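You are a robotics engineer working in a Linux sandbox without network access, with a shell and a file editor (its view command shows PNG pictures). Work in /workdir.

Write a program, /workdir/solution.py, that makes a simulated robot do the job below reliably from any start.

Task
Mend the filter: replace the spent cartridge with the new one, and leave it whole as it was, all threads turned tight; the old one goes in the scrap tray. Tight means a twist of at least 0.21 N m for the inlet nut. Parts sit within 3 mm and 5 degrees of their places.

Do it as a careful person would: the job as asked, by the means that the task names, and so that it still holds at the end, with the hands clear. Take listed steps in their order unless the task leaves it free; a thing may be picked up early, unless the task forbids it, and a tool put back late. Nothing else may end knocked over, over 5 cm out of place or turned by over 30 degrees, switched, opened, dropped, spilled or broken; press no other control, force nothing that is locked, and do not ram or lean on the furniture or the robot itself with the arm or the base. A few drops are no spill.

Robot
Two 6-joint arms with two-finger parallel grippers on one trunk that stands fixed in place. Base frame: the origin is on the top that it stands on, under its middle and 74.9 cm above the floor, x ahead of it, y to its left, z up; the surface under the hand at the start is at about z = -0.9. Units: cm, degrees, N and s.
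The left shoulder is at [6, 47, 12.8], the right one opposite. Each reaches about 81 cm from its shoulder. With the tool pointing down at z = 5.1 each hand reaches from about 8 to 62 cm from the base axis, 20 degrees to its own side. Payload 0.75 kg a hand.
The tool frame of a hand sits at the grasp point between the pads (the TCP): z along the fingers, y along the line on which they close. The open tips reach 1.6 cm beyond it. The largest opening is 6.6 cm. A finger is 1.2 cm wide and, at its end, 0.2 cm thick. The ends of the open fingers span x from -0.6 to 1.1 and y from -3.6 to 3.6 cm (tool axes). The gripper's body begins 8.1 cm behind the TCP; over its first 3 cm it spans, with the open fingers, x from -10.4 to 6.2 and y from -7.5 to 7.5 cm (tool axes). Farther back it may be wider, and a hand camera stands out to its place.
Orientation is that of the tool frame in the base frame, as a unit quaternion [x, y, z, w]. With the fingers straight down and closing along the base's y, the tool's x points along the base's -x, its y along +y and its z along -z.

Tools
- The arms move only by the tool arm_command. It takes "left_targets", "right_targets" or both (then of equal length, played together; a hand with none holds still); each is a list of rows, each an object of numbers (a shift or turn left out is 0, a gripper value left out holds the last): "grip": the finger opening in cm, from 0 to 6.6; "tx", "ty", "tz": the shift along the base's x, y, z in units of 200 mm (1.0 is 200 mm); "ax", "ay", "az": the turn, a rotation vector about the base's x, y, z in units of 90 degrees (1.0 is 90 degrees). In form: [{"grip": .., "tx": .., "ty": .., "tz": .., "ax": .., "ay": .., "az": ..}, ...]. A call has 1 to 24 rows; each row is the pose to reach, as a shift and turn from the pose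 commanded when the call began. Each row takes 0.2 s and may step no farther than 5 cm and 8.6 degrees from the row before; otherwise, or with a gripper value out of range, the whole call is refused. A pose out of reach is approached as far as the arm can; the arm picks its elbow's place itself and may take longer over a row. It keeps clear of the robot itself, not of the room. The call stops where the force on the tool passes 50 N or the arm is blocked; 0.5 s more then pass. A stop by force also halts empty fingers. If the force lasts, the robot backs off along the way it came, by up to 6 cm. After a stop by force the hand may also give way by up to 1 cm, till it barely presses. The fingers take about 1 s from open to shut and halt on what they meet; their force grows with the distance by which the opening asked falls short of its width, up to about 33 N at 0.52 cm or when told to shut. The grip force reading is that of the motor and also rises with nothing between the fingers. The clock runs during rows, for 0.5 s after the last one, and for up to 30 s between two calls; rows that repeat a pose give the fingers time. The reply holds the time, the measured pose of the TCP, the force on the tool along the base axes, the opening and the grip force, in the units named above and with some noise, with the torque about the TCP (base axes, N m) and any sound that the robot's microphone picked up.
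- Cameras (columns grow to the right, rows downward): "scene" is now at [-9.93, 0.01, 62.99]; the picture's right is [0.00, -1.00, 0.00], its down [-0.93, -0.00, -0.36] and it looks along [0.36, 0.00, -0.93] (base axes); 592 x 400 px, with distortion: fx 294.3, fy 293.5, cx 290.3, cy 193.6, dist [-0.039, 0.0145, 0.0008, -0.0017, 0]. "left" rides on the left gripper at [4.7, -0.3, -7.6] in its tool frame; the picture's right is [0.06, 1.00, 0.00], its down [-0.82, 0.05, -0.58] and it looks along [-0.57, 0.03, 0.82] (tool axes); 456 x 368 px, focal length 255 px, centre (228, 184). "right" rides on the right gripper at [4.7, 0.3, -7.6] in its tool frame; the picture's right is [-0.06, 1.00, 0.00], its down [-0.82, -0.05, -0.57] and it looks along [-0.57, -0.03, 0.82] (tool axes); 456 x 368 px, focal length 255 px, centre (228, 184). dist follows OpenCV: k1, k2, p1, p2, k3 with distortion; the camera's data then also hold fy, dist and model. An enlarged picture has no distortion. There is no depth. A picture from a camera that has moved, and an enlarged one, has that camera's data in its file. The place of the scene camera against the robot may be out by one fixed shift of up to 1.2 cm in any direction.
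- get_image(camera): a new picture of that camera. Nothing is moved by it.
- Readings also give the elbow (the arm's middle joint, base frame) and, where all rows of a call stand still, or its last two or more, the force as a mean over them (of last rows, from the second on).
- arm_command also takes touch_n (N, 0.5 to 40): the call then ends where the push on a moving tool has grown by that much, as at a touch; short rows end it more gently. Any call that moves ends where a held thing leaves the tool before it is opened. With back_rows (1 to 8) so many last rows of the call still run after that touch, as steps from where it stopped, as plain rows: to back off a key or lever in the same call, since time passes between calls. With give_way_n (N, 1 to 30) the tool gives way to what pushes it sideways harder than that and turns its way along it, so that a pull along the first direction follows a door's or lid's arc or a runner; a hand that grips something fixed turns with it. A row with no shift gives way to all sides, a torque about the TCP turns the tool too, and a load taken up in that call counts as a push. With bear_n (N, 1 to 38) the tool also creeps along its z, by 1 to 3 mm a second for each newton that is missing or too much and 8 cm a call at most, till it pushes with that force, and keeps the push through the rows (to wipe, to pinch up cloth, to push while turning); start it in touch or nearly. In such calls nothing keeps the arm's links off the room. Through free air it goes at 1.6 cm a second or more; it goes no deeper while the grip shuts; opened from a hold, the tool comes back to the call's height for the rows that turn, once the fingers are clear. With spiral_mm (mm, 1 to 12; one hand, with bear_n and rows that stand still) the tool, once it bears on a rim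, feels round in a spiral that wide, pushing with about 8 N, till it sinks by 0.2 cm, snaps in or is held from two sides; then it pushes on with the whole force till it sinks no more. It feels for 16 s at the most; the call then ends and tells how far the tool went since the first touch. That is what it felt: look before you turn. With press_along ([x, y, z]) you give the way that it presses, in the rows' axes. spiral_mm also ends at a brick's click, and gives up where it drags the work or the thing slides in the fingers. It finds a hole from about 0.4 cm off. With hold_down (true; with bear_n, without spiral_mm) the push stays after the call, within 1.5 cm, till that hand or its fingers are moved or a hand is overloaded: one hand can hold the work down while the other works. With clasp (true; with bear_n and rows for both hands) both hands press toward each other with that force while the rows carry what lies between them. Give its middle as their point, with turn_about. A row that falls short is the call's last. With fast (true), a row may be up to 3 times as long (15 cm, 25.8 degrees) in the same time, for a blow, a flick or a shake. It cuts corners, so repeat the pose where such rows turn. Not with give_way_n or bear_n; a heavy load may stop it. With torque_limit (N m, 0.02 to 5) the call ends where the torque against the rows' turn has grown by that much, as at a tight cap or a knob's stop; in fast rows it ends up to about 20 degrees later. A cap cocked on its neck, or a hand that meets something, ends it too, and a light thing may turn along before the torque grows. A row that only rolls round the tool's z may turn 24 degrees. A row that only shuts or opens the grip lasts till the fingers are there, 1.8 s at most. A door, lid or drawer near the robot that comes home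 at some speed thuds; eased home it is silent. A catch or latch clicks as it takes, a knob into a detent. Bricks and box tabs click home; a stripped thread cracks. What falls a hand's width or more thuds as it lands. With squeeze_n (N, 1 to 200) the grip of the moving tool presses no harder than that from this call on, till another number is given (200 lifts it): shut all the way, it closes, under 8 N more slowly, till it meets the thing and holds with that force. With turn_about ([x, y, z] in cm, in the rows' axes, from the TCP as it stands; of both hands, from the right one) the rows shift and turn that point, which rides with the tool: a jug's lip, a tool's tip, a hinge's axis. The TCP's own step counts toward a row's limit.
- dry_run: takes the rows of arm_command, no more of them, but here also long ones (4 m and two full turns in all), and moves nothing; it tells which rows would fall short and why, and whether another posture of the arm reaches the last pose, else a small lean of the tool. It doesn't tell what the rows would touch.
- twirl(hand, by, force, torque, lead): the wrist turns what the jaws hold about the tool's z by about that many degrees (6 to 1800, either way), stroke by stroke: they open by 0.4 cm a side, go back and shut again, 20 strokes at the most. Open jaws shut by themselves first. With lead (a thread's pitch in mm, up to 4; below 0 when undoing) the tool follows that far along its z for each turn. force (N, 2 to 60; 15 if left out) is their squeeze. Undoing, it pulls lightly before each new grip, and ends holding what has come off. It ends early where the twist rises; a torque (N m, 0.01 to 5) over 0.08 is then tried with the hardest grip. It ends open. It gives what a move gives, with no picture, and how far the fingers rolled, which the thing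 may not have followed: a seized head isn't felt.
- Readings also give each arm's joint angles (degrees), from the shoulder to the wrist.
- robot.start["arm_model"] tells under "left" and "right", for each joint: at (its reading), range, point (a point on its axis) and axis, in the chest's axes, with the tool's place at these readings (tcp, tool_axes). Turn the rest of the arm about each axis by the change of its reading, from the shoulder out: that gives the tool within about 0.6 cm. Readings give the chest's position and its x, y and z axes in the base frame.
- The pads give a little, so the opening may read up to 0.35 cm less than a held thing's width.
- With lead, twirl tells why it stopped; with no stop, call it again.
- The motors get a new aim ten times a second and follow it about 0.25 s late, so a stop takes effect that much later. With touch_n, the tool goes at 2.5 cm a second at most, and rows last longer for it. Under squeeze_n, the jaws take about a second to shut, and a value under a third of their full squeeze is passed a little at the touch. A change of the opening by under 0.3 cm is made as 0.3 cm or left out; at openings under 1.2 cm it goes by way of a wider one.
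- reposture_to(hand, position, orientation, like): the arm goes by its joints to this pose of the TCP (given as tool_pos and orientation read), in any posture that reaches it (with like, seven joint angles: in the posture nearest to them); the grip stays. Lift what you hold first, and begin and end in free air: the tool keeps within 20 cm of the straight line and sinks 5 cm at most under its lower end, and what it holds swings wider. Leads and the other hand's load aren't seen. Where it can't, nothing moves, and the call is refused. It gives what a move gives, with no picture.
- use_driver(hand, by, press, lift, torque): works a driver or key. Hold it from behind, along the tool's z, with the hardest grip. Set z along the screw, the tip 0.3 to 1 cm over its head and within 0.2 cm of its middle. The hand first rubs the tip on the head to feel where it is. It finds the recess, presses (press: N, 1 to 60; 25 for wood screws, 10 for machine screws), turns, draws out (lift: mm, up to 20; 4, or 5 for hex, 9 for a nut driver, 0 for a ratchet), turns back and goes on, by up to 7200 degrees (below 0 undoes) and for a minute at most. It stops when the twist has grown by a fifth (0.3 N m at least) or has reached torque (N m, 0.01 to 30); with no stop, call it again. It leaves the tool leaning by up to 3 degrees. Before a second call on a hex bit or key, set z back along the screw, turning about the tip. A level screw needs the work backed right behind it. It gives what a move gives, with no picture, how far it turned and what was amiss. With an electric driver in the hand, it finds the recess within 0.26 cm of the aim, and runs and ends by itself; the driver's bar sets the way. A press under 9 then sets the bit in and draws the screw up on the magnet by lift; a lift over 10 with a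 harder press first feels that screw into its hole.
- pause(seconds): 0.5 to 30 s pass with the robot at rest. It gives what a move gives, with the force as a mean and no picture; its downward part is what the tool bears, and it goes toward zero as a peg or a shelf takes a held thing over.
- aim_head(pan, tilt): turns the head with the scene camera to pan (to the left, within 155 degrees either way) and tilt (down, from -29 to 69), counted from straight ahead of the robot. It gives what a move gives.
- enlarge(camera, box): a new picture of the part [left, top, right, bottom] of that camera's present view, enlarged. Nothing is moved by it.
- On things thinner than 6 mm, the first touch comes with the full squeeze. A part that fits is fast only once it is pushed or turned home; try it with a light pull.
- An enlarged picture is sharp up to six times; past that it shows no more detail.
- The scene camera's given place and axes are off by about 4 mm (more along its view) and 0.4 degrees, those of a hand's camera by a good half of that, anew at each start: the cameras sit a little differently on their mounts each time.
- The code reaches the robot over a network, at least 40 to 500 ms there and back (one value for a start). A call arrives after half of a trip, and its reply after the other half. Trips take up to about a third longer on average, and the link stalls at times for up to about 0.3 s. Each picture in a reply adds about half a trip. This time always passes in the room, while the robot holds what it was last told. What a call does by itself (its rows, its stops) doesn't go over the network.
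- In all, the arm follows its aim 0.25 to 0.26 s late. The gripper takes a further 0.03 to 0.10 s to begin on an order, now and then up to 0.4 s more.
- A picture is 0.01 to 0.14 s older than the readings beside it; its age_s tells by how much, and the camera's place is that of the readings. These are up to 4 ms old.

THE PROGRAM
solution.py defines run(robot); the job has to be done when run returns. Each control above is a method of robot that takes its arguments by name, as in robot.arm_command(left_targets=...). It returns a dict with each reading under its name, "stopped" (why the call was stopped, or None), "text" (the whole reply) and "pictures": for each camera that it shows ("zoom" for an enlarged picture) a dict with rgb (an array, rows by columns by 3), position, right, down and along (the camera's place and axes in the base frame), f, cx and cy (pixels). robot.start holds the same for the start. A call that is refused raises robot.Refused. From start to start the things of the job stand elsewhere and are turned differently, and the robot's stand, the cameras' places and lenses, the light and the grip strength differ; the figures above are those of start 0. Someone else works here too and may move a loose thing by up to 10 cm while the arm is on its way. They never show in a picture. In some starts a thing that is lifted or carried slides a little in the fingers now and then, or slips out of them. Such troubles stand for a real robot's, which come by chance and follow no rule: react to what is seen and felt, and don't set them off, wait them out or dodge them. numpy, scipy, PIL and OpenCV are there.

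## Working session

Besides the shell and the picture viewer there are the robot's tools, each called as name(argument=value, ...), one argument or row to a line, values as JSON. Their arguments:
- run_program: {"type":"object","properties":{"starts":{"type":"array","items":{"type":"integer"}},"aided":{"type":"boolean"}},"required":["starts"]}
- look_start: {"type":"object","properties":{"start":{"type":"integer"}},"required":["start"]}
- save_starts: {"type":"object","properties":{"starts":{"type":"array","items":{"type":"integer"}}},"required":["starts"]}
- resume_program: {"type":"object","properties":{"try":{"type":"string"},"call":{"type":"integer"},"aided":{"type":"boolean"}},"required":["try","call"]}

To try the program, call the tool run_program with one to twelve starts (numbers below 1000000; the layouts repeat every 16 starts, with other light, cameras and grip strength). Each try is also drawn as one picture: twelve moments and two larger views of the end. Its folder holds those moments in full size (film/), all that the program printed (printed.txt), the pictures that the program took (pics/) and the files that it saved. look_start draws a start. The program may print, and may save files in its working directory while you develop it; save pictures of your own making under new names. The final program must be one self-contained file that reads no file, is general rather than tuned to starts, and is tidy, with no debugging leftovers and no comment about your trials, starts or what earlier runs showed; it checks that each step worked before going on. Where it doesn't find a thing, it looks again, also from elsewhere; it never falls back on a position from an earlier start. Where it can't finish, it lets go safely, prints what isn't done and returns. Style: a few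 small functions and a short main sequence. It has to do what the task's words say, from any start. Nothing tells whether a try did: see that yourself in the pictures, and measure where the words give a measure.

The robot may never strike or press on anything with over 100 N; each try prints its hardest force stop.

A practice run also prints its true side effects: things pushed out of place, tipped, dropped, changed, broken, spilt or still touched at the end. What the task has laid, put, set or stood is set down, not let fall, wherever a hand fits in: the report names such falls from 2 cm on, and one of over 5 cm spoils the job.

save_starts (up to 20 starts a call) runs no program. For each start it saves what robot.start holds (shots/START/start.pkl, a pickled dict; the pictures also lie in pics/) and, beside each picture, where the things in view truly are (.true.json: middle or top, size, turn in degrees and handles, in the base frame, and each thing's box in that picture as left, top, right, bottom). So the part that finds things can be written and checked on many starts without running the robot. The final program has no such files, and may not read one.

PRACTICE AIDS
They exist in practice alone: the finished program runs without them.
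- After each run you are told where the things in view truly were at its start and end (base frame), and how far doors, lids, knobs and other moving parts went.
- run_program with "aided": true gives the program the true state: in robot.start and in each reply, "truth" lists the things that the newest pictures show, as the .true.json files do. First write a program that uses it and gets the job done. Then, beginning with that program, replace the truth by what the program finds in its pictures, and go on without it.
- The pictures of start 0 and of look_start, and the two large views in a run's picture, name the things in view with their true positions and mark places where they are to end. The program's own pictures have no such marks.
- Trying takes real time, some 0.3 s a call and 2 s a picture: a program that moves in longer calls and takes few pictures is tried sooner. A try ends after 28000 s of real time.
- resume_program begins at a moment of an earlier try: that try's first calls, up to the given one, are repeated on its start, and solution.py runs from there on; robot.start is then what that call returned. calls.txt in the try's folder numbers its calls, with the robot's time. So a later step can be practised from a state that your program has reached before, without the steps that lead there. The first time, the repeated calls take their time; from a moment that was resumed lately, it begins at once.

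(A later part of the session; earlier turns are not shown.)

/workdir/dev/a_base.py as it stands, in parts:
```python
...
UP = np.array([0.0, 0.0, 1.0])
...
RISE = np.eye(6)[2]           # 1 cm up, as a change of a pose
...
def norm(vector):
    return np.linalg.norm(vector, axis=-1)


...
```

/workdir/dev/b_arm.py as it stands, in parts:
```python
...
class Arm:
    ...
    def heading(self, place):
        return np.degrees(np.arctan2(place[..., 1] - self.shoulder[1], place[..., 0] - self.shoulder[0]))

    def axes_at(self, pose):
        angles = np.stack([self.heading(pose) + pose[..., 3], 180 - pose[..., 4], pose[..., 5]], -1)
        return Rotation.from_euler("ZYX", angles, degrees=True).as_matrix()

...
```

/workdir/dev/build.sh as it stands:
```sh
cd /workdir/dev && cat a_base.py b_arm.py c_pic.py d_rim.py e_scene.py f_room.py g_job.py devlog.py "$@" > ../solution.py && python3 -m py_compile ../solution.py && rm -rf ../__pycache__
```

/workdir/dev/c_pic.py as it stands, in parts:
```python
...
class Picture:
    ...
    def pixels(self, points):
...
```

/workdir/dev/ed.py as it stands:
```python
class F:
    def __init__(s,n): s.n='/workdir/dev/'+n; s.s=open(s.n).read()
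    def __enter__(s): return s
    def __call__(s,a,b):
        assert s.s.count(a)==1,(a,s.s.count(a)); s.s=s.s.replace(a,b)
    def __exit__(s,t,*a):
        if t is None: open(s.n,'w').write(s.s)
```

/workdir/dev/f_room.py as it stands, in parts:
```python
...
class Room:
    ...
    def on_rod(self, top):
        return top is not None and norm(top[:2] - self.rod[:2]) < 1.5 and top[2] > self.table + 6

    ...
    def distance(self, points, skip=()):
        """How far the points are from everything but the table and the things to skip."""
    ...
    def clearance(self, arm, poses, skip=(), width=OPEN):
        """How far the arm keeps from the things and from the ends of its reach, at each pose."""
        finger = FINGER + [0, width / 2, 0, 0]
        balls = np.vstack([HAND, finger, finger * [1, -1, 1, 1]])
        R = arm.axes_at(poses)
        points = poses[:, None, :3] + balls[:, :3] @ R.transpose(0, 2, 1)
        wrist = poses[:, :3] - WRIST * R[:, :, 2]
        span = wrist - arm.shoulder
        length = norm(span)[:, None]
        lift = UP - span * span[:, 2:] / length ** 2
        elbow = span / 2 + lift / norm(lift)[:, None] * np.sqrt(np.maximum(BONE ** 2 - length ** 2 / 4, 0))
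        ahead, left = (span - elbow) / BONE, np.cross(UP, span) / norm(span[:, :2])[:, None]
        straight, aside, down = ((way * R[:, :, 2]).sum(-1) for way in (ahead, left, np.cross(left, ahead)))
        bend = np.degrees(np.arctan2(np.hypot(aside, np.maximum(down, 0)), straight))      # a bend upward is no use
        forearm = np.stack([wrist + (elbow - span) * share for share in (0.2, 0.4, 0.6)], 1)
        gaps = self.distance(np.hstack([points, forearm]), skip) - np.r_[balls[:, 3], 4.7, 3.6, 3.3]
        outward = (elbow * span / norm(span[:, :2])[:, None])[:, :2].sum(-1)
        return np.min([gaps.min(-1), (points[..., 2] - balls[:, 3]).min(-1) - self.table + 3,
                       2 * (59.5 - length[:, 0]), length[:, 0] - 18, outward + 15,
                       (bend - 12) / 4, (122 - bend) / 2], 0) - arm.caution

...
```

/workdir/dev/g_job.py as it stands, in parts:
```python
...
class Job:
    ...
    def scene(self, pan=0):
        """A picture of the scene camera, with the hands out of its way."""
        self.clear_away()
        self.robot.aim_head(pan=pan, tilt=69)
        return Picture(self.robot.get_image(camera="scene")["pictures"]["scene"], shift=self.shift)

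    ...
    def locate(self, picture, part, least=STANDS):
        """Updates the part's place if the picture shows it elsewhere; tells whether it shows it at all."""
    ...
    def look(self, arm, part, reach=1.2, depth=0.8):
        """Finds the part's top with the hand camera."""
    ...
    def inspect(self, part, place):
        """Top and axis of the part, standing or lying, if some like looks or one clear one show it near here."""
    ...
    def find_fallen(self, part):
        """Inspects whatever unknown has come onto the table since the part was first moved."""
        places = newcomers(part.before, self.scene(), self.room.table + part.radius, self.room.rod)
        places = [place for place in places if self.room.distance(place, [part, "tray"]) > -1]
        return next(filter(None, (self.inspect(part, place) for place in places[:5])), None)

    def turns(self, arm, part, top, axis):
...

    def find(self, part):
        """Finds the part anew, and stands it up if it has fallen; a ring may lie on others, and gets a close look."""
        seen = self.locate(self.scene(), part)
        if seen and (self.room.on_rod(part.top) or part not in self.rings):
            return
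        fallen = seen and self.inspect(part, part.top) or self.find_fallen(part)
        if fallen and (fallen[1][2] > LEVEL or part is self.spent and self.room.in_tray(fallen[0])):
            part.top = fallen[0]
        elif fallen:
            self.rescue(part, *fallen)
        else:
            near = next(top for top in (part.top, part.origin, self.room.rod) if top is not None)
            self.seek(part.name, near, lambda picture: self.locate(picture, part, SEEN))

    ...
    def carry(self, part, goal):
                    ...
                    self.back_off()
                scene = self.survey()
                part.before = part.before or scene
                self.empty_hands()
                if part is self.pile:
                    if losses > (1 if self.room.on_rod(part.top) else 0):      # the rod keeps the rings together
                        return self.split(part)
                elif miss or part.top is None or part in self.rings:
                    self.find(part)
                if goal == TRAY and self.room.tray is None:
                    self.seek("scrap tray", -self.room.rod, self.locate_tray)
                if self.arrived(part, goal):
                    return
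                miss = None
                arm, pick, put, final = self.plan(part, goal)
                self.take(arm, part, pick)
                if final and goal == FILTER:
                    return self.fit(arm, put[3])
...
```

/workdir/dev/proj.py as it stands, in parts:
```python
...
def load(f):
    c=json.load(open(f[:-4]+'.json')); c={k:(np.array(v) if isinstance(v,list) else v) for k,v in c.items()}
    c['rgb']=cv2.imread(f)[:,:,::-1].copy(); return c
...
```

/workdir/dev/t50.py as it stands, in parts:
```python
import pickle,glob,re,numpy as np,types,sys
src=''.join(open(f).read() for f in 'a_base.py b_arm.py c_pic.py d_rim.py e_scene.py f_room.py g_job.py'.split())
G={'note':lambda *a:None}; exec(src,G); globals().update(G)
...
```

```bash
cd /workdir; cat dev/c_pic.py dev/d_rim.py dev/e_scene.py; cat dev/x_drop.py; cat dev/devlog.py
```

```text
# ---------------------------------------------------------------- pictures

EVEN = np.array([0.75487767, 0.56984029, 0.41421356,      # strides that fill a box evenly
                 0.30277564, 0.14005494, 0.61803399])


class Picture:
    """A picture with its camera's true place; that of a hand camera follows the arm's calibration."""

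    def __init__(self, data, arm=None, shift=0):
        self.rgb = data["rgb"].astype(np.float32)
        self.size = np.array(self.rgb.shape[1::-1])
        self.focal = np.array([data["f"], data.get("fy", data["f"])])
        self.centre = np.array([data["cx"], data["cy"]]) - 0.5
        self.dist = np.array(data.get("dist", np.zeros(5)), float)
        axes = np.column_stack([data["right"], data["down"], data["along"]])
        self.place, self.axes = self.given = np.array(data["position"]) + shift, Rotation.from_matrix(axes).as_matrix()
        self.arm, self.shift = arm, shift
        if arm:
            self.joints = arm.joints
            self.calibrate(arm.errors)

    def calibrate(self, errors):
        place, R = self.arm.correct(self.joints, *self.given, errors[:6])
        self.place, self.axes = place + R @ errors[6:9], R @ turn(errors[9:12])

    def pixels(self, points):
        local = (points - self.place) @ self.axes
        flat = np.clip(local[..., :2] / np.maximum(local[..., 2:], 1e-3), -2, 2)
        if self.dist.any():
            x, y = flat[..., 0], flat[..., 1]
            k1, k2, p1, p2, k3 = self.dist
            r2 = x * x + y * y
            radial = 1 + r2 * (k1 + r2 * (k2 + r2 * k3))
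            flat = np.stack([x * radial + 2 * p1 * x * y + p2 * (r2 + 2 * x * x),
                             y * radial + 2 * p2 * x * y + p1 * (r2 + 2 * y * y)], -1)
        return flat * self.focal + self.centre

    def points(self, pixels, height):
        """Where these pixels' rays meet the level plane at this height."""
        flat = (np.reshape(pixels, (-1, 1, 2)) - self.centre) / self.focal
        flat = cv2.undistortPoints(flat, np.eye(3), self.dist)[:, 0]
        rays = np.column_stack([flat, np.ones(len(flat))]) @ self.axes.T
        return self.place + rays * (height - self.place[2]) / np.minimum(rays[:, 2:], -1e-3)

    def level(self, point, height):
        """Where the line of sight to the point meets the level plane at this height."""
        return self.place + (point - self.place) * (height - self.place[2]) / (point[2] - self.place[2])

    def sample(self, image, points):
        """The values of an image of this size where the points show; 0 outside."""
        pixels = self.pixels(points).astype(np.float32)
        values = cv2.remap(image, pixels.reshape(len(pixels), -1, 2), None, cv2.INTER_LINEAR)
        return values.reshape(pixels.shape[:-1] + image.shape[2:])

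    def enlarge(self, robot, points, radius):
        """A new picture from the same camera, enlarged on balls round the points."""
        pixels, radii = self.pixels(points), self.focal * radius / norm(points - self.place)[:, None]
        low, high = (pixels - radii).min(0), (pixels + radii).max(0)
        half = self.size / 2 * min(1, ((high - low) / self.size).max())
        middle = np.clip((low + high) / 2, half, self.size - half)
        box = np.r_[middle - half, middle + half].round(1).tolist()
        reply = robot.enlarge(camera=self.arm.name if self.arm else "scene", box=box)
        return Picture(reply["pictures"]["zoom"], self.arm, self.shift)


def search(score, first, steps, rounds=13):
    """Best of a score over the box from -1 to 1 in each dimension, by breeding random draws."""
    random = np.random.default_rng(0)
    draws = (np.arange(first)[:, None] * EVEN[:len(steps)] + 0.5) % 1 * 2 - 1
    for number in range(rounds):
        scores = np.concatenate([score(some, number) for some in np.array_split(draws, len(draws) // 2000 + 1)])
        shrink = 0.8 ** number
        best = np.argsort(-scores)[:int(60 * shrink) + 4]
        winner, draws = draws[best[0]], np.resize(draws[best], (300, len(steps)))
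        draws[len(best):] += random.normal(size=draws[len(best):].shape) * np.minimum(steps, 0.5) * shrink
        draws = np.clip(draws, -1, 1)
    return winner, scores[best[0]]


def peaks(image, count):
    """Pixels of the highest local maxima."""
    rows, columns = np.nonzero((image == ndimage.maximum_filter(image, 21)) & (image > 0))
    order = np.argsort(-image[rows, columns])[:count]
    return np.column_stack([columns, rows])[order]


def edge_field(picture):
    """Edge strength, evened out over the picture, times the cosine and sine of twice its direction."""
    smooth = cv2.GaussianBlur(np.sqrt(picture.rgb + 4), (0, 0), 0.8)
    slope = (cv2.Scharr(smooth, -1, 1, 0) + 1j * cv2.Scharr(smooth, -1, 0, 1)) / 32
    power = (np.abs(slope) ** 2).sum(-1)
    field = (slope ** 2).sum(-1) / np.sqrt((power + 0.01) * (cv2.GaussianBlur(power, (0, 0), 4) + 0.02))
    return np.dstack([field.real, field.imag]).astype(np.float32)


def tinted(rgb, tint):
    """A mask of the pixels in and next to this range of hue, saturation and value."""
    return cv2.dilate(cv2.inRange(cv2.cvtColor(rgb, cv2.COLOR_RGB2HSV), *tint), None).astype(np.float32) / 255


def rim_scores(picture, field, mask, rims, tops, axes, count):
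    """How well the edges follow these circles, for each top centre and axis; low circles count where they show.

    The band between the first two circles has to lie in the mask, if there is one.
    """
    angles = np.linspace(0, 2 * np.pi, count, endpoint=False)[:, None]
    u, v = across(axes)
    outward = u[:, None] * np.cos(angles) + v[:, None] * np.sin(angles)
    points = (tops[:, None, None] + rims[:, 0, None, None] * outward[:, None]
              + rims[:, 1, None, None] * axes[:, None, None])
    pixels = picture.pixels(points).astype(np.float32)
    along = (np.roll(pixels, 1, 2) - np.roll(pixels, -1, 2)) @ [1, 1j]
    seen = cv2.remap(field, pixels.reshape(len(tops), -1, 2), None, cv2.INTER_LINEAR).reshape(pixels.shape) @ [1, -1j]
    fit = -np.real(seen * along ** 2) / (np.abs(along) ** 2 + 1e-9)
    facing = ((picture.place - points.mean(0)) * outward[0]).sum(-1) > 0
    share = 1 if mask is None else picture.sample(mask, points[:, :2].mean(1)).mean(-1)
    return share * fit[:, facing | (rims[:, 1:] > -1)].mean(-1)


def fit_rims(picture, rims, top, reach, depth, tilt=0, axis=UP, ignore=(), tint=None):
    """Top centre, axis and score of a round part, sought within a reach sideways, a depth and a tilt."""
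    distance = norm(top - picture.place)
    view = (top - picture.place) / distance
    shifts = np.vstack([np.array(across(view if tilt else UP)) * reach, view * depth])
    tilts = np.array(across(axis)) * np.radians(tilt)
    field, per_cm = edge_field(picture), picture.focal[0] / distance
    for point in ignore:
        cv2.circle(field, picture.pixels(point).astype(int).tolist(), int(2.4 * per_cm), (0, 0), -1)
    fields = [cv2.GaussianBlur(field, (0, 0), blur * per_cm) for blur in (0.05, 0.02)] + [field]
    mask = tint and tinted(picture.rgb * (1 if axis[2] > 0.7 else 3.5), tint)      # a face on edge is in shadow

    def frames(draws):
        axes = axis + draws[:, 3:] @ tilts
        return top + draws[:, :3] @ shifts, axes / norm(axes)[:, None]

    def score(draws, number):
        tops, axes = frames(draws)
        open_face = np.minimum(-2.5 * axes @ view, 1)     # circles seen edge-on would match any straight edge
        edges, count = fields[min(number // 3, 2)], 32 if number < 6 else 72
        return open_face * rim_scores(picture, edges, mask, rims, tops, axes, count)

    steps = np.array([0.05, 0.05, 0.025 * distance, 3, 3]) / np.maximum([reach, reach, depth, tilt, tilt], 1e-3)
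    best, quality = search(score, int(np.clip(900 * reach ** 2, 1500, 40000)), steps)
    tops, axes = frames(best[None])
    return tops[0], axes[0], quality


def fit_fallen(picture, part, foot, step, ignore):
    """Top centre, axis and score of a part near this place on the table or up to a step over it, however it lies."""
    ways = [turn(yaw * UP) @ turn([0, dip, 0])[:, 0] for yaw in range(0, 360, 20) for dip in (0, 28, 58)]
    ends = [(foot + part.height * UP, UP, rims) for rims in (part.rims, part.base)]
    ends += [(foot + part.radius * UP + sign * part.height / 2 * way, sign * way, rims)
             for way in ways for sign, rims in ((1, part.rims), (-1, part.base))]
    fits = [(*fit_rims(picture, rims, end + step / 2 * UP, 2.8, 0.6 + step / 2, 0, axis, ignore, part.tint), rims)
            for end, axis, rims in ends if axis @ (picture.place - end) > 0.35 * norm(picture.place - end)]
    fits = [(*fit_rims(picture, rims, end, 0.5, 0.8, 15, axis, ignore, part.tint), rims)
            for end, axis, _, rims in sorted(fits, key=lambda fit: -fit[2])[:4]]
    end, axis, quality, rims = max(fits, key=lambda fit: fit[2])
    return (end, axis, quality) if rims is part.rims else (end - part.height * axis, -axis, quality)


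# ---------------------------------------------------------------- the scene camera

def yellowness(rgb):
    """How much more yellow each pixel is than its surroundings."""
    red, green, blue = cv2.GaussianBlur(rgb, (0, 0), 0.7).transpose(2, 0, 1)
    yellow = cv2.morphologyEx((np.minimum(red, green) - blue) / (red + 30), cv2.MORPH_TOPHAT, np.ones((11, 11)))
    return yellow * np.clip((green - blue) / (green + 10) - 0.3, 0, 0.35)


def blueness(rgb):
    red, green, blue = cv2.GaussianBlur(rgb, (0, 0), 1.5).transpose(2, 0, 1)
    return np.clip((blue - np.maximum(red, 0.8 * green)) / (blue + 30) - 0.2, 0, 0.2)


def find_leaflet(scene, table):
    """Middle of the leaflet's bottom edge, the way into it and half its width."""
    light = np.log(scene.rgb[..., 2] + 20)
    paper = cv2.morphologyEx(light, cv2.MORPH_CLOSE, np.ones((7, 7)))
    ink = np.minimum(cv2.blur(1.0 * ((paper - light > 0.15) & (paper > np.percentile(paper, 65))), (15, 15)), 0.1)
    middle = scene.points(peaks(cv2.GaussianBlur(ink, (0, 0), 40, borderType=cv2.BORDER_CONSTANT), 1), table + 12)[0]

    def edges(draws):
        yaw = np.arctan2(middle[1], middle[0]) + 0.9 * draws[:, 0]
        into = np.column_stack([np.cos(yaw), np.sin(yaw), 0 * yaw])
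        foot = middle - 12 * UP + into * (10 * draws[:, 1:2] - 5) + np.cross(UP, into) * 12 * draws[:, 2:3]
        return foot, into, 21 + 2 * draws[:, 3]

    outline = np.array([(u, 0, 0, 0.7) for u in np.linspace(-1, 1, 40)]      # places on the page and ways into it
                       + [(u, v, -u, 0) for u in (-1, 1) for v in np.linspace(0.1, 0.6, 10)])
    inside = np.mgrid[-0.8:0.8:6j, 0.1:0.5:3j].reshape(2, -1).T

    def score(draws, _):
        foot, into, half = edges(draws)
        page = np.stack([np.cross(UP, into), 0.65 * into + 1.26 * UP], 1) * half[:, None, None]
        shades = np.array([scene.sample(paper, foot[:, None] + (outline[:, :2] + step * outline[:, 2:]) @ page)
                           for step in (0.025, 0.07, 0.14, -0.025, -0.07, -0.14)])
        contrast = np.clip(shades[:3] - shades[3:], -0.05, 0.25).mean((0, 2))
        return contrast + scene.sample(ink, foot[:, None] + inside @ page).mean(1)

    return [value[0] for value in edges(search(score, 4000, [0.05, 0.1, 0.15, 0.3])[0][None])]


def find_tray(picture, table):
    """Middle of the tray's floor, its axes and half its width; None if it does not show whole."""
    red, green, blue = cv2.GaussianBlur(picture.rgb, (0, 0), 0.7).transpose(2, 0, 1)
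    labels, count = ndimage.label((red > 2.1 * green + 8) & (red > 1.8 * blue))
    if not count:
        return None
    pixels = np.argwhere(labels == 1 + np.argmax(np.bincount(labels.ravel())[1:]))[:, ::-1]
    middle, size, angle = cv2.minAreaRect(picture.points(pixels, table + 3)[:, :2].astype(np.float32))
    return (np.r_[middle, table + 0.4], turn(UP * angle), max(size) / 2) if min(size) > 10.5 else None


def newcomers(before, scene, height, rod):
    """Places at this height where something shows beside the rod that was not there before, the largest first."""
    old, new = (np.sqrt(cv2.GaussianBlur(picture.rgb, (0, 0), 0.8) + 4) for picture in (before, scene))
    near = np.ones((3, 3))
    change = norm(np.maximum(np.maximum(new - cv2.dilate(old, near), cv2.erode(old, near) - new), 0))
    sharp = norm(cv2.morphologyEx(new, cv2.MORPH_GRADIENT, near))
    ends = scene.pixels(np.array([rod + UP, rod - 9 * UP])).astype(int).tolist()
    cv2.line(change, *ends, 0, int(5.5 * scene.focal[0] / norm(rod - scene.place)))
    blobs = ndimage.binary_closing((change > 1) & (sharp > 2), iterations=4)
    _, _, sizes, pixels = cv2.connectedComponentsWithStats(blobs.astype(np.uint8))
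    places = scene.points(pixels, height)
    return [places[i] for i in np.argsort(-sizes[:, 4]) if i and sizes[i, 4] > 30 and norm(places[i]) < 55]


def bare_table(scene, table):
    """Places on the table, 2 cm apart, and how far it is bare round each; what is off its colour counts half."""
    line = np.arange(-40, 40, 0.5)
    cells = np.stack(np.meshgrid(line, line, [table], indexing="ij"), -1)[:, :, 0]
    light = np.log(scene.sample(cv2.GaussianBlur(scene.rgb, (0, 0), 2), cells) + 15)
    tint = light - 0.85 * light.mean(-1, keepdims=True)
    slope = norm(np.concatenate(np.gradient(tint, axis=(0, 1)), -1))
    middle = (np.abs(cells[..., 0] - 5) < 9) & (np.abs(cells[..., 1]) < 33)
    unlike = norm(tint - np.median(tint[middle], 0))
    plain = (slope < 0.012 + np.percentile(slope[middle], 20)) & (unlike < 0.2)
    labels, _ = ndimage.label(ndimage.binary_opening(plain, iterations=2))
    bare = np.isin(labels, labels[middle & (labels > 0)])
    likely, sure = (ndimage.distance_transform_edt(mask)[::4, ::4] * 0.5 for mask in (bare, bare & (unlike < 0.1)))
    return cells[::4, ::4][likely > 2.4], (np.minimum(likely, 8) + sure)[likely > 2.4] / 2



# experiment: carried parts leave the fingers at random
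_ga=Spy.__getattr__
def _ga2(s,name):
    g=_ga(s,name)
    if name!='arm_command': return g
    def h(**kw):
        job=JOB[0]
        if not hasattr(job,'chaos'):
            job.chaos=np.random.default_rng(int(s.start['pictures']['scene']['rgb'].sum())); job.drops=0
        key=[k for k in kw if 'targets' in k][0]; rows=kw[key]
        arm=[a for a in job.arms if key.startswith(a.name)][0]
        if arm.load and arm.load is not job.pile and len(rows)>5 and job.drops<3 and job.chaos.random()<0.009*len(rows):
            k=int(job.chaos.integers(1,len(rows)-1)); job.drops+=1
            rows=[dict(r) for r in rows[:k+3]]; rows[k]['grip']=min(6.6,arm.width+0.7)
            r=g(**{key:rows}); r=g(**{key:[{'grip':0.0}]})
            note('DROP',arm.load.name,r[arm.name+'_tool_pos']); print('drop',arm.load.name,end='; ')
            return dict(r,stopped='the held thing left')
        return g(**kw)
    return h
Spy.__getattr__=_ga2


import pickle, time, traceback
np.set_printoptions(precision=2, suppress=True, linewidth=200)
NOTES=[]; SPY=None
def note(*a):
    line=f"[{len(SPY.log) if SPY else 0}] "+' '.join(f"{x:.2f}" if isinstance(x,(float,np.floating)) else str(x) for x in a)
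    NOTES.append(line)
class Spy:
    def __init__(s,robot):
        s._r=robot; s.start=robot.start; s.Refused=robot.Refused; s.log=[]; s.truth={}
        for t in robot.start.get('truth',[]): s.truth[t['name']]=t
    def __getattr__(s,name):
        f=getattr(s._r,name)
        def g(**kw):
            r=f(**kw)
            for t in r.get('truth',[]): s.truth[t['name']]=t
            s.log.append((name,kw,{k:(v if k!='pictures' else {c:{a:b for a,b in p.items() if a!='rgb'} for c,p in v.items()}) for k,v in r.items()}))
            if r.get('stopped'): note('STOPPED',r['stopped'])
            if 'heard' in r.get('text',''): note('SOUND',[l for l in r['text'].split('\n') if 'heard' in l])
            return r
        return g
FITS=[]
_fit=fit_rims
def fit_rims(picture,rims,top,reach,depth,tilt=0,axis=UP,ignore=(),tint=None):
    out=_fit(picture,rims,top,reach,depth,tilt,axis,ignore,tint)
    FITS.append(dict(call=getattr(picture,'call',None),place=picture.place,axes=picture.axes,rims=rims,top=top,axis=axis,args=(reach,depth,tilt),tint=tint,out=out,given=picture.given[0]-picture.shift,f=picture.focal[0],c=picture.centre))
    return out
_pinit=Picture.__init__
def _init(self,data,arm=None,shift=0):
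    _pinit(self,data,arm,shift); self.call=len(SPY.log) if SPY else 0
Picture.__init__=_init
JOB=[]
_jinit=Job.__init__
def _ji(self,robot):
    _jinit(self,robot); JOB.append(self)
Job.__init__=_ji
_run=run
def run(robot):
    global SPY
    NOTES.clear(); FITS.clear(); JOB.clear()
    SPY=Spy(robot); t=time.process_time()
    try: _run(SPY)
    except Exception:
        note(traceback.format_exc()); print(traceback.format_exc().strip().split('\n')[-1][-200:])
    finally:
        note('cpu',time.process_time()-t)
        open('notes.txt','w').write('\n'.join(NOTES)+'\n')
        pickle.dump(({k:v for k,v in SPY.start.items() if k!='pictures'},SPY.log),open('log.pkl','wb'))
        pickle.dump(FITS,open('fits.pkl','wb'))
```

```bash
cd /workdir/dev; mkdir -p keep6b; cp [a-g]_*.py keep6b/; python3 - <<'E'
from ed import F
with F('f_room.py') as r:
    r("""(bend - 12) / 4, (122 - bend) / 2], 0) - arm.caution""",
      """(bend - 12) / 4, (122 - bend) / 2, (150 - np.abs(arm.heading(poses))) / 3], 0) - arm.caution""")
with F('e_scene.py') as r:
    r('''def newcomers(before, scene, height, rod):
    """Places at this height where something shows beside the rod that was not there before, the largest first."""''',
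      '''def newcomers(before, scene, height, posts):
    """Places at this height where something new shows, apart from these (top, length, radius); the largest first."""''')
    r('''    ends = scene.pixels(np.array([rod + UP, rod - 9 * UP])).astype(int).tolist()
    cv2.line(change, *ends, 0, int(5.5 * scene.focal[0] / norm(rod - scene.place)))
''','''    for top, length, radius in posts:
        ends = scene.pixels(np.array([top, top - length * UP])).astype(int).tolist()
        cv2.line(change, *ends, 0, int(2 * radius * scene.focal[0] / norm(top - scene.place)))
''')
with F('g_job.py') as r:
    r('''        places = newcomers(part.before, self.scene(), self.room.table + part.radius, self.room.rod)
        places = [place for place in places if self.room.distance(place, [part, "tray"]) > -1]
        return next(filter(None, (self.inspect(part, place) for place in places[:5])), None)
''','''        room, scene, places = self.room, self.scene(), []
        posts = [(room.rod + UP, 10, 2.75)] + [(other.top, other.height, other.radius + 0.6) for other in room.parts
                                               if other is not part and other.top is not None]
        for hidden in (posts, posts[:1]):
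            for place in newcomers(part.before, scene, room.table + part.radius, hidden):
                if room.distance(place, [part, "tray"]) > -1 and all(norm(place - other) > 2 for other in places):
                    places.append(place)
        return next(filter(None, (self.inspect(part, place) for place in places[:6])), None)
''')
    r('''    def find(self, part):
        """Finds the part anew, and stands it up if it has fallen; a ring may lie on others, and gets a close look."""
        seen = self.locate(self.scene(), part)
        if seen and (self.room.on_rod(part.top) or part not in self.rings):
            return
        fallen = seen and self.inspect(part, part.top) or self.find_fallen(part)
''','''    def find(self, part, doubt):
        """Finds the part anew, and stands it up if it has fallen; a ring may lie on others, and gets a close look."""
        seen = self.locate(self.scene(), part)
        loose = seen and not self.room.on_rod(part.top)
        if seen and not doubt and not (loose and part in self.rings):
            return
        fallen = loose and self.inspect(part, part.top) or self.find_fallen(part)
''')
    r('''                    self.find(part)
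''','''                    self.find(part, losses % 3 == 2)
''')
E
grep -n "beside" g_job.py; python3 -c "
import pickle;s=pickle.load(open('/workdir/shots/0/start.pkl','rb'));print(s['arm_model']['left']['range'])"; for s in 525 534; do grep -n -B12 -A3 "STOPPED.*orce" /workdir/runs/100_start$s/notes.txt | cut -c1-220 | head -60; done
```

```text
364:            beside = pose + np.r_[spiral(tries) + lag, 0, 0, 0]
366:            arm.move(beside + 0.2 * RISE, beside - 0.1 * RISE, free=False)
463:        beside = pick - np.r_[2.5 * arm.axes_at(pick)[:2, 2], np.zeros(4)]
465:        self.go(arm, beside + above)
466:        arm.move(beside + 0.2 * RISE, step=1.5)
473:        arm.move(beside + above, step=1)
[[-175.0, 175.0], [-104.0, 70.0], [0.0, 0.0], [2.0, 178.0], [-175.0, 175.0], [-105.0, 126.0], [-175.0, 175.0]]
101-[190] spot inlet nut 1.20 [21.93 17.86  2.13] [-0.01 -1.71  1.77] 0.31
102-[191] spot inlet nut 11 [24.02 18.46 -1.17] [ 2.08 -1.11 -2.75] 0.56
103-[192] spot inlet nut 2.50 [23.98 18.49 -1.17] [ 2.36  1.35 -2.75] 0.42
104-[193] spot inlet nut 2.50 [ 45.09 -18.88   4.32] [-1.23  0.67  2.75] 0.52
105-[194] spot inlet nut 2.50 [ 51.96 -29.64  -0.2 ] [ 4.17 -0.94 -1.78] 0.23
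106-[196] views 891 7.12
107-[198] fallen inlet nut [21.95 17.24  0.66] [23.58 17.1  -0.43] [ 0.86 -0.17 -0.47] 0.54
108-[200] fallen inlet nut [21.95 17.24  0.66] [21.89 19.14  0.51] [0.03 1.   0.02] 0.65
109-[202] fallen inlet nut [21.95 17.24  0.66] [22.1  19.31  0.94] [ 0.02  1.   -0.  ] 1.23
110-[205] fallen inlet nut [21.95 17.24  0.66] [21.33 17.85 -0.47] [-1.   -0.06 -0.08] 0.61
111-[208] fallen inlet nut [21.95 17.24  0.66] [22.07 19.35  0.96] [ 0.02  1.   -0.  ] 1.21
112-[208] plan turn inlet nut 20.68 30 left [ 22.09  18.88   1.71 -30.03  50.     0.  ] [ 22.    18.     1.14   0.   -40.     0.  ] 2.99
113:[211] STOPPED stopped in row 4 (left hand): the force on the tool passed its limit at 60 N (the readings are from after the stop); the commanded pose is now the measured one
114-[212] grasp inlet nut [ 0.04  0.02  0.01  0.13 -0.01  0.1 ] 0.00 2.99
115-[212] MISSED the fingers did not close on the inlet nut
116-[214] route [3.13 1.51 6.33] [ 0.61 -6.36 -4.  ] 2.04 0.39 2.04
177-[273] MISSED a part has left the left hand
178-[276] spot inlet nut 1.20 [19.19 27.33  2.05] [ 0.08  0.08 -0.16] 1.20
179-[277] spot housing 1.20 [ 2.06 24.28  8.28] [ 0.2   0.26 -0.56] 1.45
180-[278] spot pile of rings 1.20 [-3.89 14.23  3.19] [ 0.18  0.08 -0.25] 1.62
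181-[279] spot spent cartridge 1.20 [  5.85 -20.43   2.83] [ 0.15 -0.19 -0.58] 1.29
182-[280] spot new cartridge 1.20 [26.85 38.86  5.64] [-0.39 -2.75  2.23] 0.05
183-[281] spot new cartridge 11 [32.73 38.58  3.1 ] [ 5.49 -3.03 -0.31] 1.05
184-[281] LOCATED new cartridge [32.51 38.37  3.41]
185-[284] spot new cartridge 1.20 [32.6  38.43  3.29] [ 0.09  0.06 -0.12] 1.30
186-[284] plan new cartridge [7.98 0.19  inf] left [32.51 38.37  2.51 30.    0.    0.  ] [13.62 12.65  7.54  0.    0.    0.  ] True
187-[284] route [ 0.79 -0.53 -4.  ] [-2.67  1.62 11.32] 2.40 2.40 2.40
188-[286] look new cartridge [32.64 38.27  3.03] [ 0.13 -0.1  -0.38] 0.81
189:[287] STOPPED stopped in row 6 (left hand): the force on the tool passed its limit at 54 N (the readings are from after the stop); the commanded pose is now the measured one
190-[287] MISSED the left hand did not get there (stopped in row 6 (left hand): the force on the tool passed its limit at 54 N (the readings are from after the stop); the commanded pose is now the measured one)
191-[293] spot inlet nut 1.20 [19.19 27.34  2.04] [ 0.08  0.08 -0.17] 1.21
192-[294] spot housing 1.20 [ 2.07 24.29  8.24] [ 0.2   0.28 -0.6 ] 1.46
```

```bash
cd /workdir/dev; python3 - <<'E'
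from ed import F
with F('g_job.py') as r:
    r('''        above = (part.height / 2 + 4) * RISE
        beside = pick - np.r_[2.5 * arm.axes_at(pick)[:2, 2], np.zeros(4)]
''','''        above, inward = (part.height / 2 + 4) * RISE, pick[4] < 0      # toward its own base the hand comes in level
        beside = pick - np.r_[2.5 * inward * arm.axes_at(pick)[:2, 2], np.zeros(4)]
''')
E
sh build.sh x_drop.py; awk 'length>120' [a-g]_*.py | grep -v "note("
```

```text
(no output)
```

run_program(
  starts=[525,532,535,507,540,541,542,543,544,545,546,547],
  aided=true,
)

```text
start 525: the program ran to its end; ended at 1351 s after 833 calls; force stops 0; side effects: none; picture: runs/101_start525/film.png
truly, at the start (base frame, cm): new cartridge middle [21.3, -5.0, 1.2], turned -69.0 degrees; filter housing middle [13.2, 5.4, 7.8], turned -102.0 degrees; inlet nut middle [13.2, 5.4, 13.5], turned -5.0 degrees; scrap top [2.9, -28.1, -0.1], turned -102.0 degrees; leaflet middle [45.1, -2.5, 12.3], turned -102.0 degrees; scrap tray middle [2.9, -28.1, 1.2], turned -102.0 degrees
truly, at the end (base frame, cm): filter housing middle [13.2, 5.4, 7.8], turned -103.0 degrees; inlet nut middle [13.2, 5.4, 13.5], turned 72.0 degrees; spent cartridge middle [2.3, -27.7, 1.6], turned -56.0 degrees; scrap top [2.9, -28.1, -0.1], turned -102.0 degrees; scrap tray middle [2.9, -28.1, 1.2], turned -102.0 degrees
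drop inlet nut; drop inlet nut; The filter is mended.

start 532: the program ran to its end; ended at 1321 s after 759 calls; force stops 0; side effects: none; picture: runs/101_start532/film.png
truly, at the start (base frame, cm): new cartridge middle [8.3, -9.4, 1.8], turned 59.0 degrees; filter housing middle [10.7, 9.0, 8.7], turned -96.0 degrees; inlet nut middle [10.7, 9.0, 14.9], turned -139.0 degrees; scrap top [4.3, -25.5, 0.4], turned -96.0 degrees; leaflet middle [35.3, -0.8, 13.3], turned -84.0 degrees; scrap tray middle [4.3, -25.5, 1.8], turned -96.0 degrees
truly, at the end (base frame, cm): filter housing middle [10.7, 9.0, 8.7], turned -112.0 degrees; inlet nut middle [10.7, 9.0, 14.6], turned 124.0 degrees; spent cartridge middle [4.5, -24.7, 2.2], turned -116.0 degrees; scrap top [4.3, -25.5, 0.4], turned -96.0 degrees; scrap tray middle [4.3, -25.5, 1.8], turned -96.0 degrees
drop housing; drop new cartridge; The filter is mended.

start 535: the program ran to its end; ended at 1324 s after 742 calls; force stops 0; side effects: none; picture: runs/101_start535/film.png
truly, at the start (base frame, cm): new cartridge middle [23.7, 7.1, 1.7], turned -136.0 degrees; filter housing middle [13.4, 8.3, 8.6], turned -78.0 degrees; inlet nut middle [13.4, 8.3, 14.6], turned 46.0 degrees; scrap top [22.2, -12.8, 0.3], turned -163.0 degrees; leaflet middle [45.1, 18.4, 13.7], turned -73.0 degrees; scrap tray middle [22.2, -12.8, 1.5], turned -163.0 degrees
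truly, at the end (base frame, cm): filter housing middle [13.4, 8.3, 8.6], turned 108.0 degrees; inlet nut middle [13.4, 8.3, 14.5], turned -26.0 degrees; spent cartridge middle [21.3, -12.6, 2.1], turned -94.0 degrees; scrap top [22.2, -12.6, 0.3], turned -163.0 degrees; leaflet middle [45.1, 18.4, 13.7], turned -73.0 degrees; scrap tray middle [22.2, -12.6, 1.5], turned -163.0 degrees
drop inlet nut; drop housing; drop housing; The filter is mended.

start 507: the program ran to its end; ended at 1058 s after 582 calls; force stops 0; side effects: none; picture: runs/101_start507/film.png
truly, at the start (base frame, cm): new cartridge middle [15.0, -9.4, 1.2], turned 27.0 degrees; filter housing middle [11.9, 10.8, 7.9], turned -85.0 degrees; inlet nut middle [11.9, 10.8, 13.8], turned 128.0 degrees; scrap top [12.2, -24.3, -0.2], turned -85.0 degrees; leaflet middle [35.8, 9.7, 12.8], turned -75.0 degrees; scrap tray middle [12.2, -24.3, 1.1], turned -85.0 degrees
truly, at the end (base frame, cm): filter housing middle [12.0, 10.8, 7.9], turned -84.0 degrees; inlet nut middle [11.9, 10.8, 13.7], turned 167.0 degrees; spent cartridge middle [11.7, -24.1, 1.6], turned -152.0 degrees; scrap top [12.2, -24.3, -0.2], turned -85.0 degrees; scrap tray middle [12.2, -24.3, 1.1], turned -85.0 degrees; leaflet middle [35.8, 9.7, 12.8], turned -75.0 degrees
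The filter is mended.

start 540: the program ran to its end; ended at 1764 s after 893 calls; force stops 0; side effects: none; picture: runs/101_start540/film.png
truly, at the start (base frame, cm): new cartridge middle [-4.9, -14.2, 0.9], turned 50.0 degrees; filter housing middle [5.1, 9.0, 7.7], turned -93.0 degrees; inlet nut middle [5.1, 9.0, 13.5], turned -93.0 degrees; scrap top [0.4, -25.8, -0.5], turned -93.0 degrees; leaflet middle [24.5, 9.2, 12.8], turned -102.0 degrees; scrap tray middle [0.4, -25.8, 0.8], turned -93.0 degrees
truly, at the end (base frame, cm): filter housing middle [5.2, 8.9, 7.7], turned -95.0 degrees; inlet nut middle [5.1, 9.0, 13.5], turned -72.0 degrees; spent cartridge middle [0.5, -25.4, 1.3], turned -124.0 degrees; scrap top [0.4, -25.8, -0.5], turned -93.0 degrees; leaflet middle [24.5, 9.2, 12.8], turned -102.0 degrees
drop new cartridge; drop new cartridge; The filter is mended.

start 541: the program ran to its end; ended at 1125 s after 664 calls; force stops 0; side effects: none; picture: runs/101_start541/film.png
truly, at the start (base frame, cm): new cartridge middle [21.3, -5.0, 1.2], turned -69.0 degrees; filter housing middle [13.2, 5.4, 7.8], turned -102.0 degrees; inlet nut middle [13.2, 5.4, 13.5], turned -5.0 degrees; scrap top [2.9, -28.1, -0.1], turned -102.0 degrees; leaflet middle [45.1, -2.5, 12.3], turned -102.0 degrees; scrap tray middle [2.9, -28.1, 1.2], turned -102.0 degrees
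truly, at the end (base frame, cm): new cartridge middle [13.2, 5.4, 6.0], turned -73.0 degrees; filter housing middle [13.2, 5.4, 7.8], turned -91.0 degrees; inlet nut middle [13.2, 5.4, 13.5], turned 112.0 degrees; spent cartridge middle [2.7, -28.5, 1.6], turned -56.0 degrees; scrap top [2.9, -28.1, -0.1], turned -102.0 degrees; scrap tray middle [2.9, -28.1, 1.2], turned -102.0 degrees
drop inlet nut; drop inlet nut; drop inlet nut; The filter is mended.

start 542: the program ran to its end; ended at 1736 s after 925 calls; force stops 0; side effects: none; picture: runs/101_start542/film.png
truly, at the start (base frame, cm): new cartridge middle [18.6, 11.9, 1.0], turned 135.0 degrees; filter housing middle [12.1, -9.1, 7.7], turned 102.0 degrees; inlet nut middle [12.1, -9.1, 13.6], turned 7.0 degrees; scrap top [8.0, 25.8, -0.4], turned 102.0 degrees; scrap tray middle [8.0, 25.8, 1.0], turned 102.0 degrees
truly, at the end (base frame, cm): filter housing middle [12.1, -9.2, 7.7], turned -64.0 degrees; inlet nut middle [12.1, -9.1, 13.5], turned 83.0 degrees; spent cartridge middle [7.7, 25.0, 1.4], turned 55.0 degrees; scrap top [7.9, 25.6, -0.4], turned 102.0 degrees; scrap tray middle [7.9, 25.6, 1.0], turned 102.0 degrees
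drop inlet nut; drop new cartridge; drop new cartridge; The filter is mended.

start 543: the program ran to its end; ended at 617 s after 341 calls; force stops 0; side effects: none; picture: runs/101_start543/film.png
truly, at the start (base frame, cm): new cartridge middle [24.9, 11.4, 1.3], turned 72.0 degrees; filter housing middle [14.9, 10.0, 8.0], turned -101.0 degrees; inlet nut middle [14.9, 10.0, 13.7], turned -101.0 degrees; scrap top [5.3, -23.8, -0.1], turned -101.0 degrees; leaflet middle [42.1, -2.1, 12.4], turned -114.0 degrees; scrap tray middle [5.3, -23.8, 1.2], turned -101.0 degrees
truly, at the end (base frame, cm): outlet screen middle [15.0, 10.0, 3.9], turned -102.0 degrees; new cartridge middle [24.9, 11.4, 1.3], turned 72.0 degrees; mineral bead cup middle [26.8, 22.8, 0.5], turned -75.0 degrees; sediment pad middle [26.8, 22.8, 2.0], turned -75.0 degrees; inlet screen middle [26.8, 22.8, 3.0], turned -73.0 degrees; filter housing middle [14.6, 26.4, 4.0], turned -96.0 degrees; inlet nut middle [3.0, 17.8, 0.8], turned 22.0 degrees; spent cartridge middle [-12.5, -16.3, 1.3], turned 126.0 degrees; scrap top [5.3, -23.8, -0.1], turned -101.0 degrees; scrap tray middle [5.3, -23.8, 1.2], turned -101.0 degrees
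drop inlet nut; drop housing; drop spent cartridge; Stopped, as the right hand did not get there (out of reach). Not done: spent cartridge put in the scrap tray; new cartridge fitted to the filter; pile of rings fitted to the filter; housing fitted to the filter; inlet nut fitted to the filter.
While letting go, the right hand did not get there (out of reach).
While letting go, the spent cartridge is not where it was.

start 544: the program ran to its end; ended at 1420 s after 823 calls; force stops 0; side effects: none; picture: runs/101_start544/film.png
truly, at the start (base frame, cm): new cartridge middle [9.6, -3.0, 0.9], turned 155.0 degrees; filter housing middle [9.9, 11.0, 7.5], turned -100.0 degrees; inlet nut middle [9.9, 11.0, 13.3], turned -94.0 degrees; scrap top [1.1, -23.0, -0.5], turned -100.0 degrees; leaflet middle [32.3, -2.2, 13.2], turned -84.0 degrees
truly, at the end (base frame, cm): filter housing middle [9.9, 11.1, 7.5], turned -24.0 degrees; inlet nut middle [9.9, 11.0, 13.2], turned -168.0 degrees; spent cartridge middle [1.1, -22.7, 1.3], turned -133.0 degrees; scrap top [1.1, -23.0, -0.5], turned -100.0 degrees
drop inlet nut; drop inlet nut; drop inlet nut; The filter is mended.

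start 545: the program ran to its end; ended at 1187 s after 697 calls; force stops 0; side effects: none; picture: runs/101_start545/film.png
truly, at the start (base frame, cm): new cartridge middle [8.6, -9.6, 1.2], turned -152.0 degrees; filter housing middle [17.4, 9.0, 7.8], turned -94.0 degrees; inlet nut middle [17.4, 9.0, 13.7], turned 126.0 degrees; scrap top [12.0, -25.8, -0.2], turned -94.0 degrees; leaflet middle [44.8, 6.5, 13.4], turned -114.0 degrees; scrap tray middle [12.0, -25.8, 1.1], turned -94.0 degrees
truly, at the end (base frame, cm): filter housing middle [17.3, 8.9, 7.8], turned -95.0 degrees; inlet nut middle [17.4, 9.0, 13.4], turned -160.0 degrees; spent cartridge middle [11.6, -25.4, 1.6], turned -137.0 degrees; scrap top [12.0, -25.8, -0.2], turned -94.0 degrees; scrap tray middle [12.0, -25.8, 1.1], turned -94.0 degrees
drop new cartridge; drop new cartridge; The filter is mended.

start 546: the program ran to its end; ended at 1324 s after 698 calls; force stops 0; side effects: none; picture: runs/101_start546/film.png
truly, at the start (base frame, cm): new cartridge middle [9.3, -7.4, 1.3], turned -179.0 degrees; filter housing middle [12.4, 10.3, 8.2], turned -90.0 degrees; inlet nut middle [12.4, 10.3, 14.2], turned -90.0 degrees; scrap top [9.2, -24.6, -0.2], turned -90.0 degrees; leaflet middle [33.6, 14.0, 13.4], turned -75.0 degrees; scrap tray middle [9.2, -24.6, 1.2], turned -90.0 degrees
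truly, at the end (base frame, cm): filter housing middle [12.4, 10.3, 8.2], turned -76.0 degrees; inlet nut middle [12.4, 10.3, 14.2], turned 144.0 degrees; spent cartridge middle [8.6, -24.6, 1.7], turned 121.0 degrees; scrap top [9.2, -24.6, -0.2], turned -90.0 degrees; leaflet middle [33.6, 14.0, 13.4], turned -75.0 degrees; scrap tray middle [9.2, -24.6, 1.2], turned -90.0 degrees
drop spent cartridge; drop spent cartridge; The filter is mended.

start 547: the program ran to its end; ended at 933 s after 562 calls; force stops 0; side effects: none; picture: runs/101_start547/film.png
truly, at the start (base frame, cm): new cartridge middle [16.7, -8.2, 1.0], turned 142.0 degrees; filter housing middle [14.4, 8.7, 7.7], turned -99.0 degrees; inlet nut middle [14.4, 8.7, 13.5], turned 56.0 degrees; scrap top [5.8, -25.4, -0.5], turned -99.0 degrees; leaflet middle [44.2, 17.0, 11.6], turned -104.0 degrees; scrap tray middle [5.8, -25.4, 0.8], turned -99.0 degrees
truly, at the end (base frame, cm): filter housing middle [14.5, 8.7, 7.7], turned -100.0 degrees; inlet nut middle [14.4, 8.7, 13.4], turned 111.0 degrees; spent cartridge middle [5.8, -25.0, 1.3], turned -140.0 degrees; scrap top [5.8, -25.2, -0.5], turned -99.0 degrees; leaflet middle [44.2, 17.0, 11.6], turned -104.0 degrees; scrap tray middle [5.8, -25.2, 0.8], turned -99.0 degrees
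The filter is mended.
```

```bash
cd /workdir; grep -v "\] low" runs/101_start543/notes.txt | tail -50 | cut -c1-260; tail -12 runs/101_start543/calls.txt | cut -c1-300
```

```text
[275] view [ 0.    0.02 -0.03] 0.88
[275] view [-0.05 -0.08  0.07] 0.59
[275] view [ 0.03  0.   -0.01] 0.67
[275] view [ 0.05 -0.05  0.03] 0.65
[275] view [-0.02 -0.03  0.03] 0.57
[275] view [ 0.    0.02 -0.  ] 0.74
[275] view [ 0.01 -0.03  0.02] 0.51
[275] calibrate right [ 0.72  0.15  0.12  0.04  0.46 -1.18  0.   -0.04  0.46 -0.36 -0.06 -0.05 14.06 10.14  7.81  1.  ] 
    [1.22 1.14 1.59 0.26 0.23 0.39 1.26 1.23 1.31 0.14 1.59 0.29]
[275] route [0.25 0.44 0.38] [-0.44 -3.05 -0.56] 2.89 2.19 2.85
[277] look spent cartridge [14.03 10.21  7.73] [-0.03  0.07 -0.08] 0.80
[279] grasp spent cartridge [ 0.05  0.03 -0.38  0.21 -0.44  0.07] 4.09 4.24
[281] route [ -5.   -14.     3.47] [ 3.58 14.   12.83] 0.47 0.47 0.47
[282] SOUND ['heard: thud']
[283] DROP spent cartridge [8.97, -7.34, 21.47]
[283] MISSED a part has left the right hand
[288] spot inlet nut 1.20 [ 2.09 17.48  1.4 ] [ 0.11  0.14 -0.36] 1.17
[289] spot housing 1.20 [14.09 26.35  7.3 ] [ 0.17  0.44 -1.09] 1.30
[290] spot pile of rings 1.20 [26.3  22.61  2.26] [ 0.25  0.47 -1.05] 1.49
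[291] spot spent cartridge 1.20 [ 9.11 -8.13  0.18] [ 0.73 -0.58 -2.73] 0.03
[292] spot spent cartridge 11 [ 5.22 -4.    2.53] [-3.15  3.55 -0.37] 0.64
[293] spot new cartridge 1.20 [24.39 11.11  1.88] [ 0.58  0.18 -1.03] 1.39
[296] spot spent cartridge 1.20 [ 7.91 -7.07  5.64] [-0.47  0.48  2.73] 0.04
[297] spot spent cartridge 11 [ 5.26 -4.01  2.4 ] [-3.12  3.54 -0.51] 0.63
[299] views 432 5.17
[301] fallen spent cartridge [ 5.51 -4.87  1.44] [ 5.4  -3.59  2.86] [-0.01 -0.01  1.  ] 1.05
[303] fallen spent cartridge [ 5.51 -4.87  1.44] [ 5.32 -3.51  2.84] [ 0.01 -0.01  1.  ] 1.00
[303] plan spent cartridge [48.32   inf 43.05 36.89] right [ 5.4  -3.59  1.96 45.   24.    0.  ] [  4.21 -23.86   2.41  60.    24.     0.  ] True
[303] route [-0.14 -0.08  0.47] [ 4.91 -8.42  2.85] 0.43 0.43 0.43
[305] look spent cartridge [ 5.33 -3.67  2.91] [-0.07 -0.09  0.06] 1.06
[308] grasp spent cartridge [-0.03 -0.08 -0.15  0.08  0.27 -0.  ] 4.09 4.24
[309] MISSED the right hand did not get there (out of reach)
[310] MISSED the right hand did not get there (out of reach)
[311] MISSED the right hand did not get there (out of reach)
[312] MISSED the right hand did not get there (out of reach)
[313] MISSED the right hand did not get there (out of reach)
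[314] MISSED the right hand did not get there (out of reach)
[315] MISSED the right hand did not get there (out of reach)
[316] MISSED the right hand did not get there (out of reach)
[317] MISSED the right hand did not get there (out of reach)
[318] MISSED the right hand did not get there (out of reach)
[319] MISSED the right hand did not get there (out of reach)
[320] MISSED the right hand did not get there (out of reach)
[321] MISSED the right hand did not get there (out of reach)
[322] route [10.15 -9.12 20.  ] [-0.74 -5.27  7.24] -8.25 -8.85 -8.25
[326] in hand spent cartridge [-0.12  0.02 -0.06] [-0.03 -0.37  0.01] 0.92 4.07
[335] down spent cartridge [-0.44  0.88  4.06 -0.44  0.8  -0.27]
[339] look spent cartridge [-13.79 -13.98   7.23] [-1.33 -0.87  0.26] 0.10
[339] route [14.   -8.99  8.36] [-5.77 14.   -4.  ] -5.76 -8.25 -5.76
[341] cpu 49.43
330 596.1 s arm_command
331 597.4 s arm_command
332 598.2 s arm_command
333 599.4 s arm_command
334 600.7 s arm_command
335 601.5 s arm_command
336 602.6 s arm_command
337 604.4 s arm_command
338 605.5 s arm_command
339 605.6 s enlarge
340 612.1 s arm_command
341 617.3 s arm_command
```

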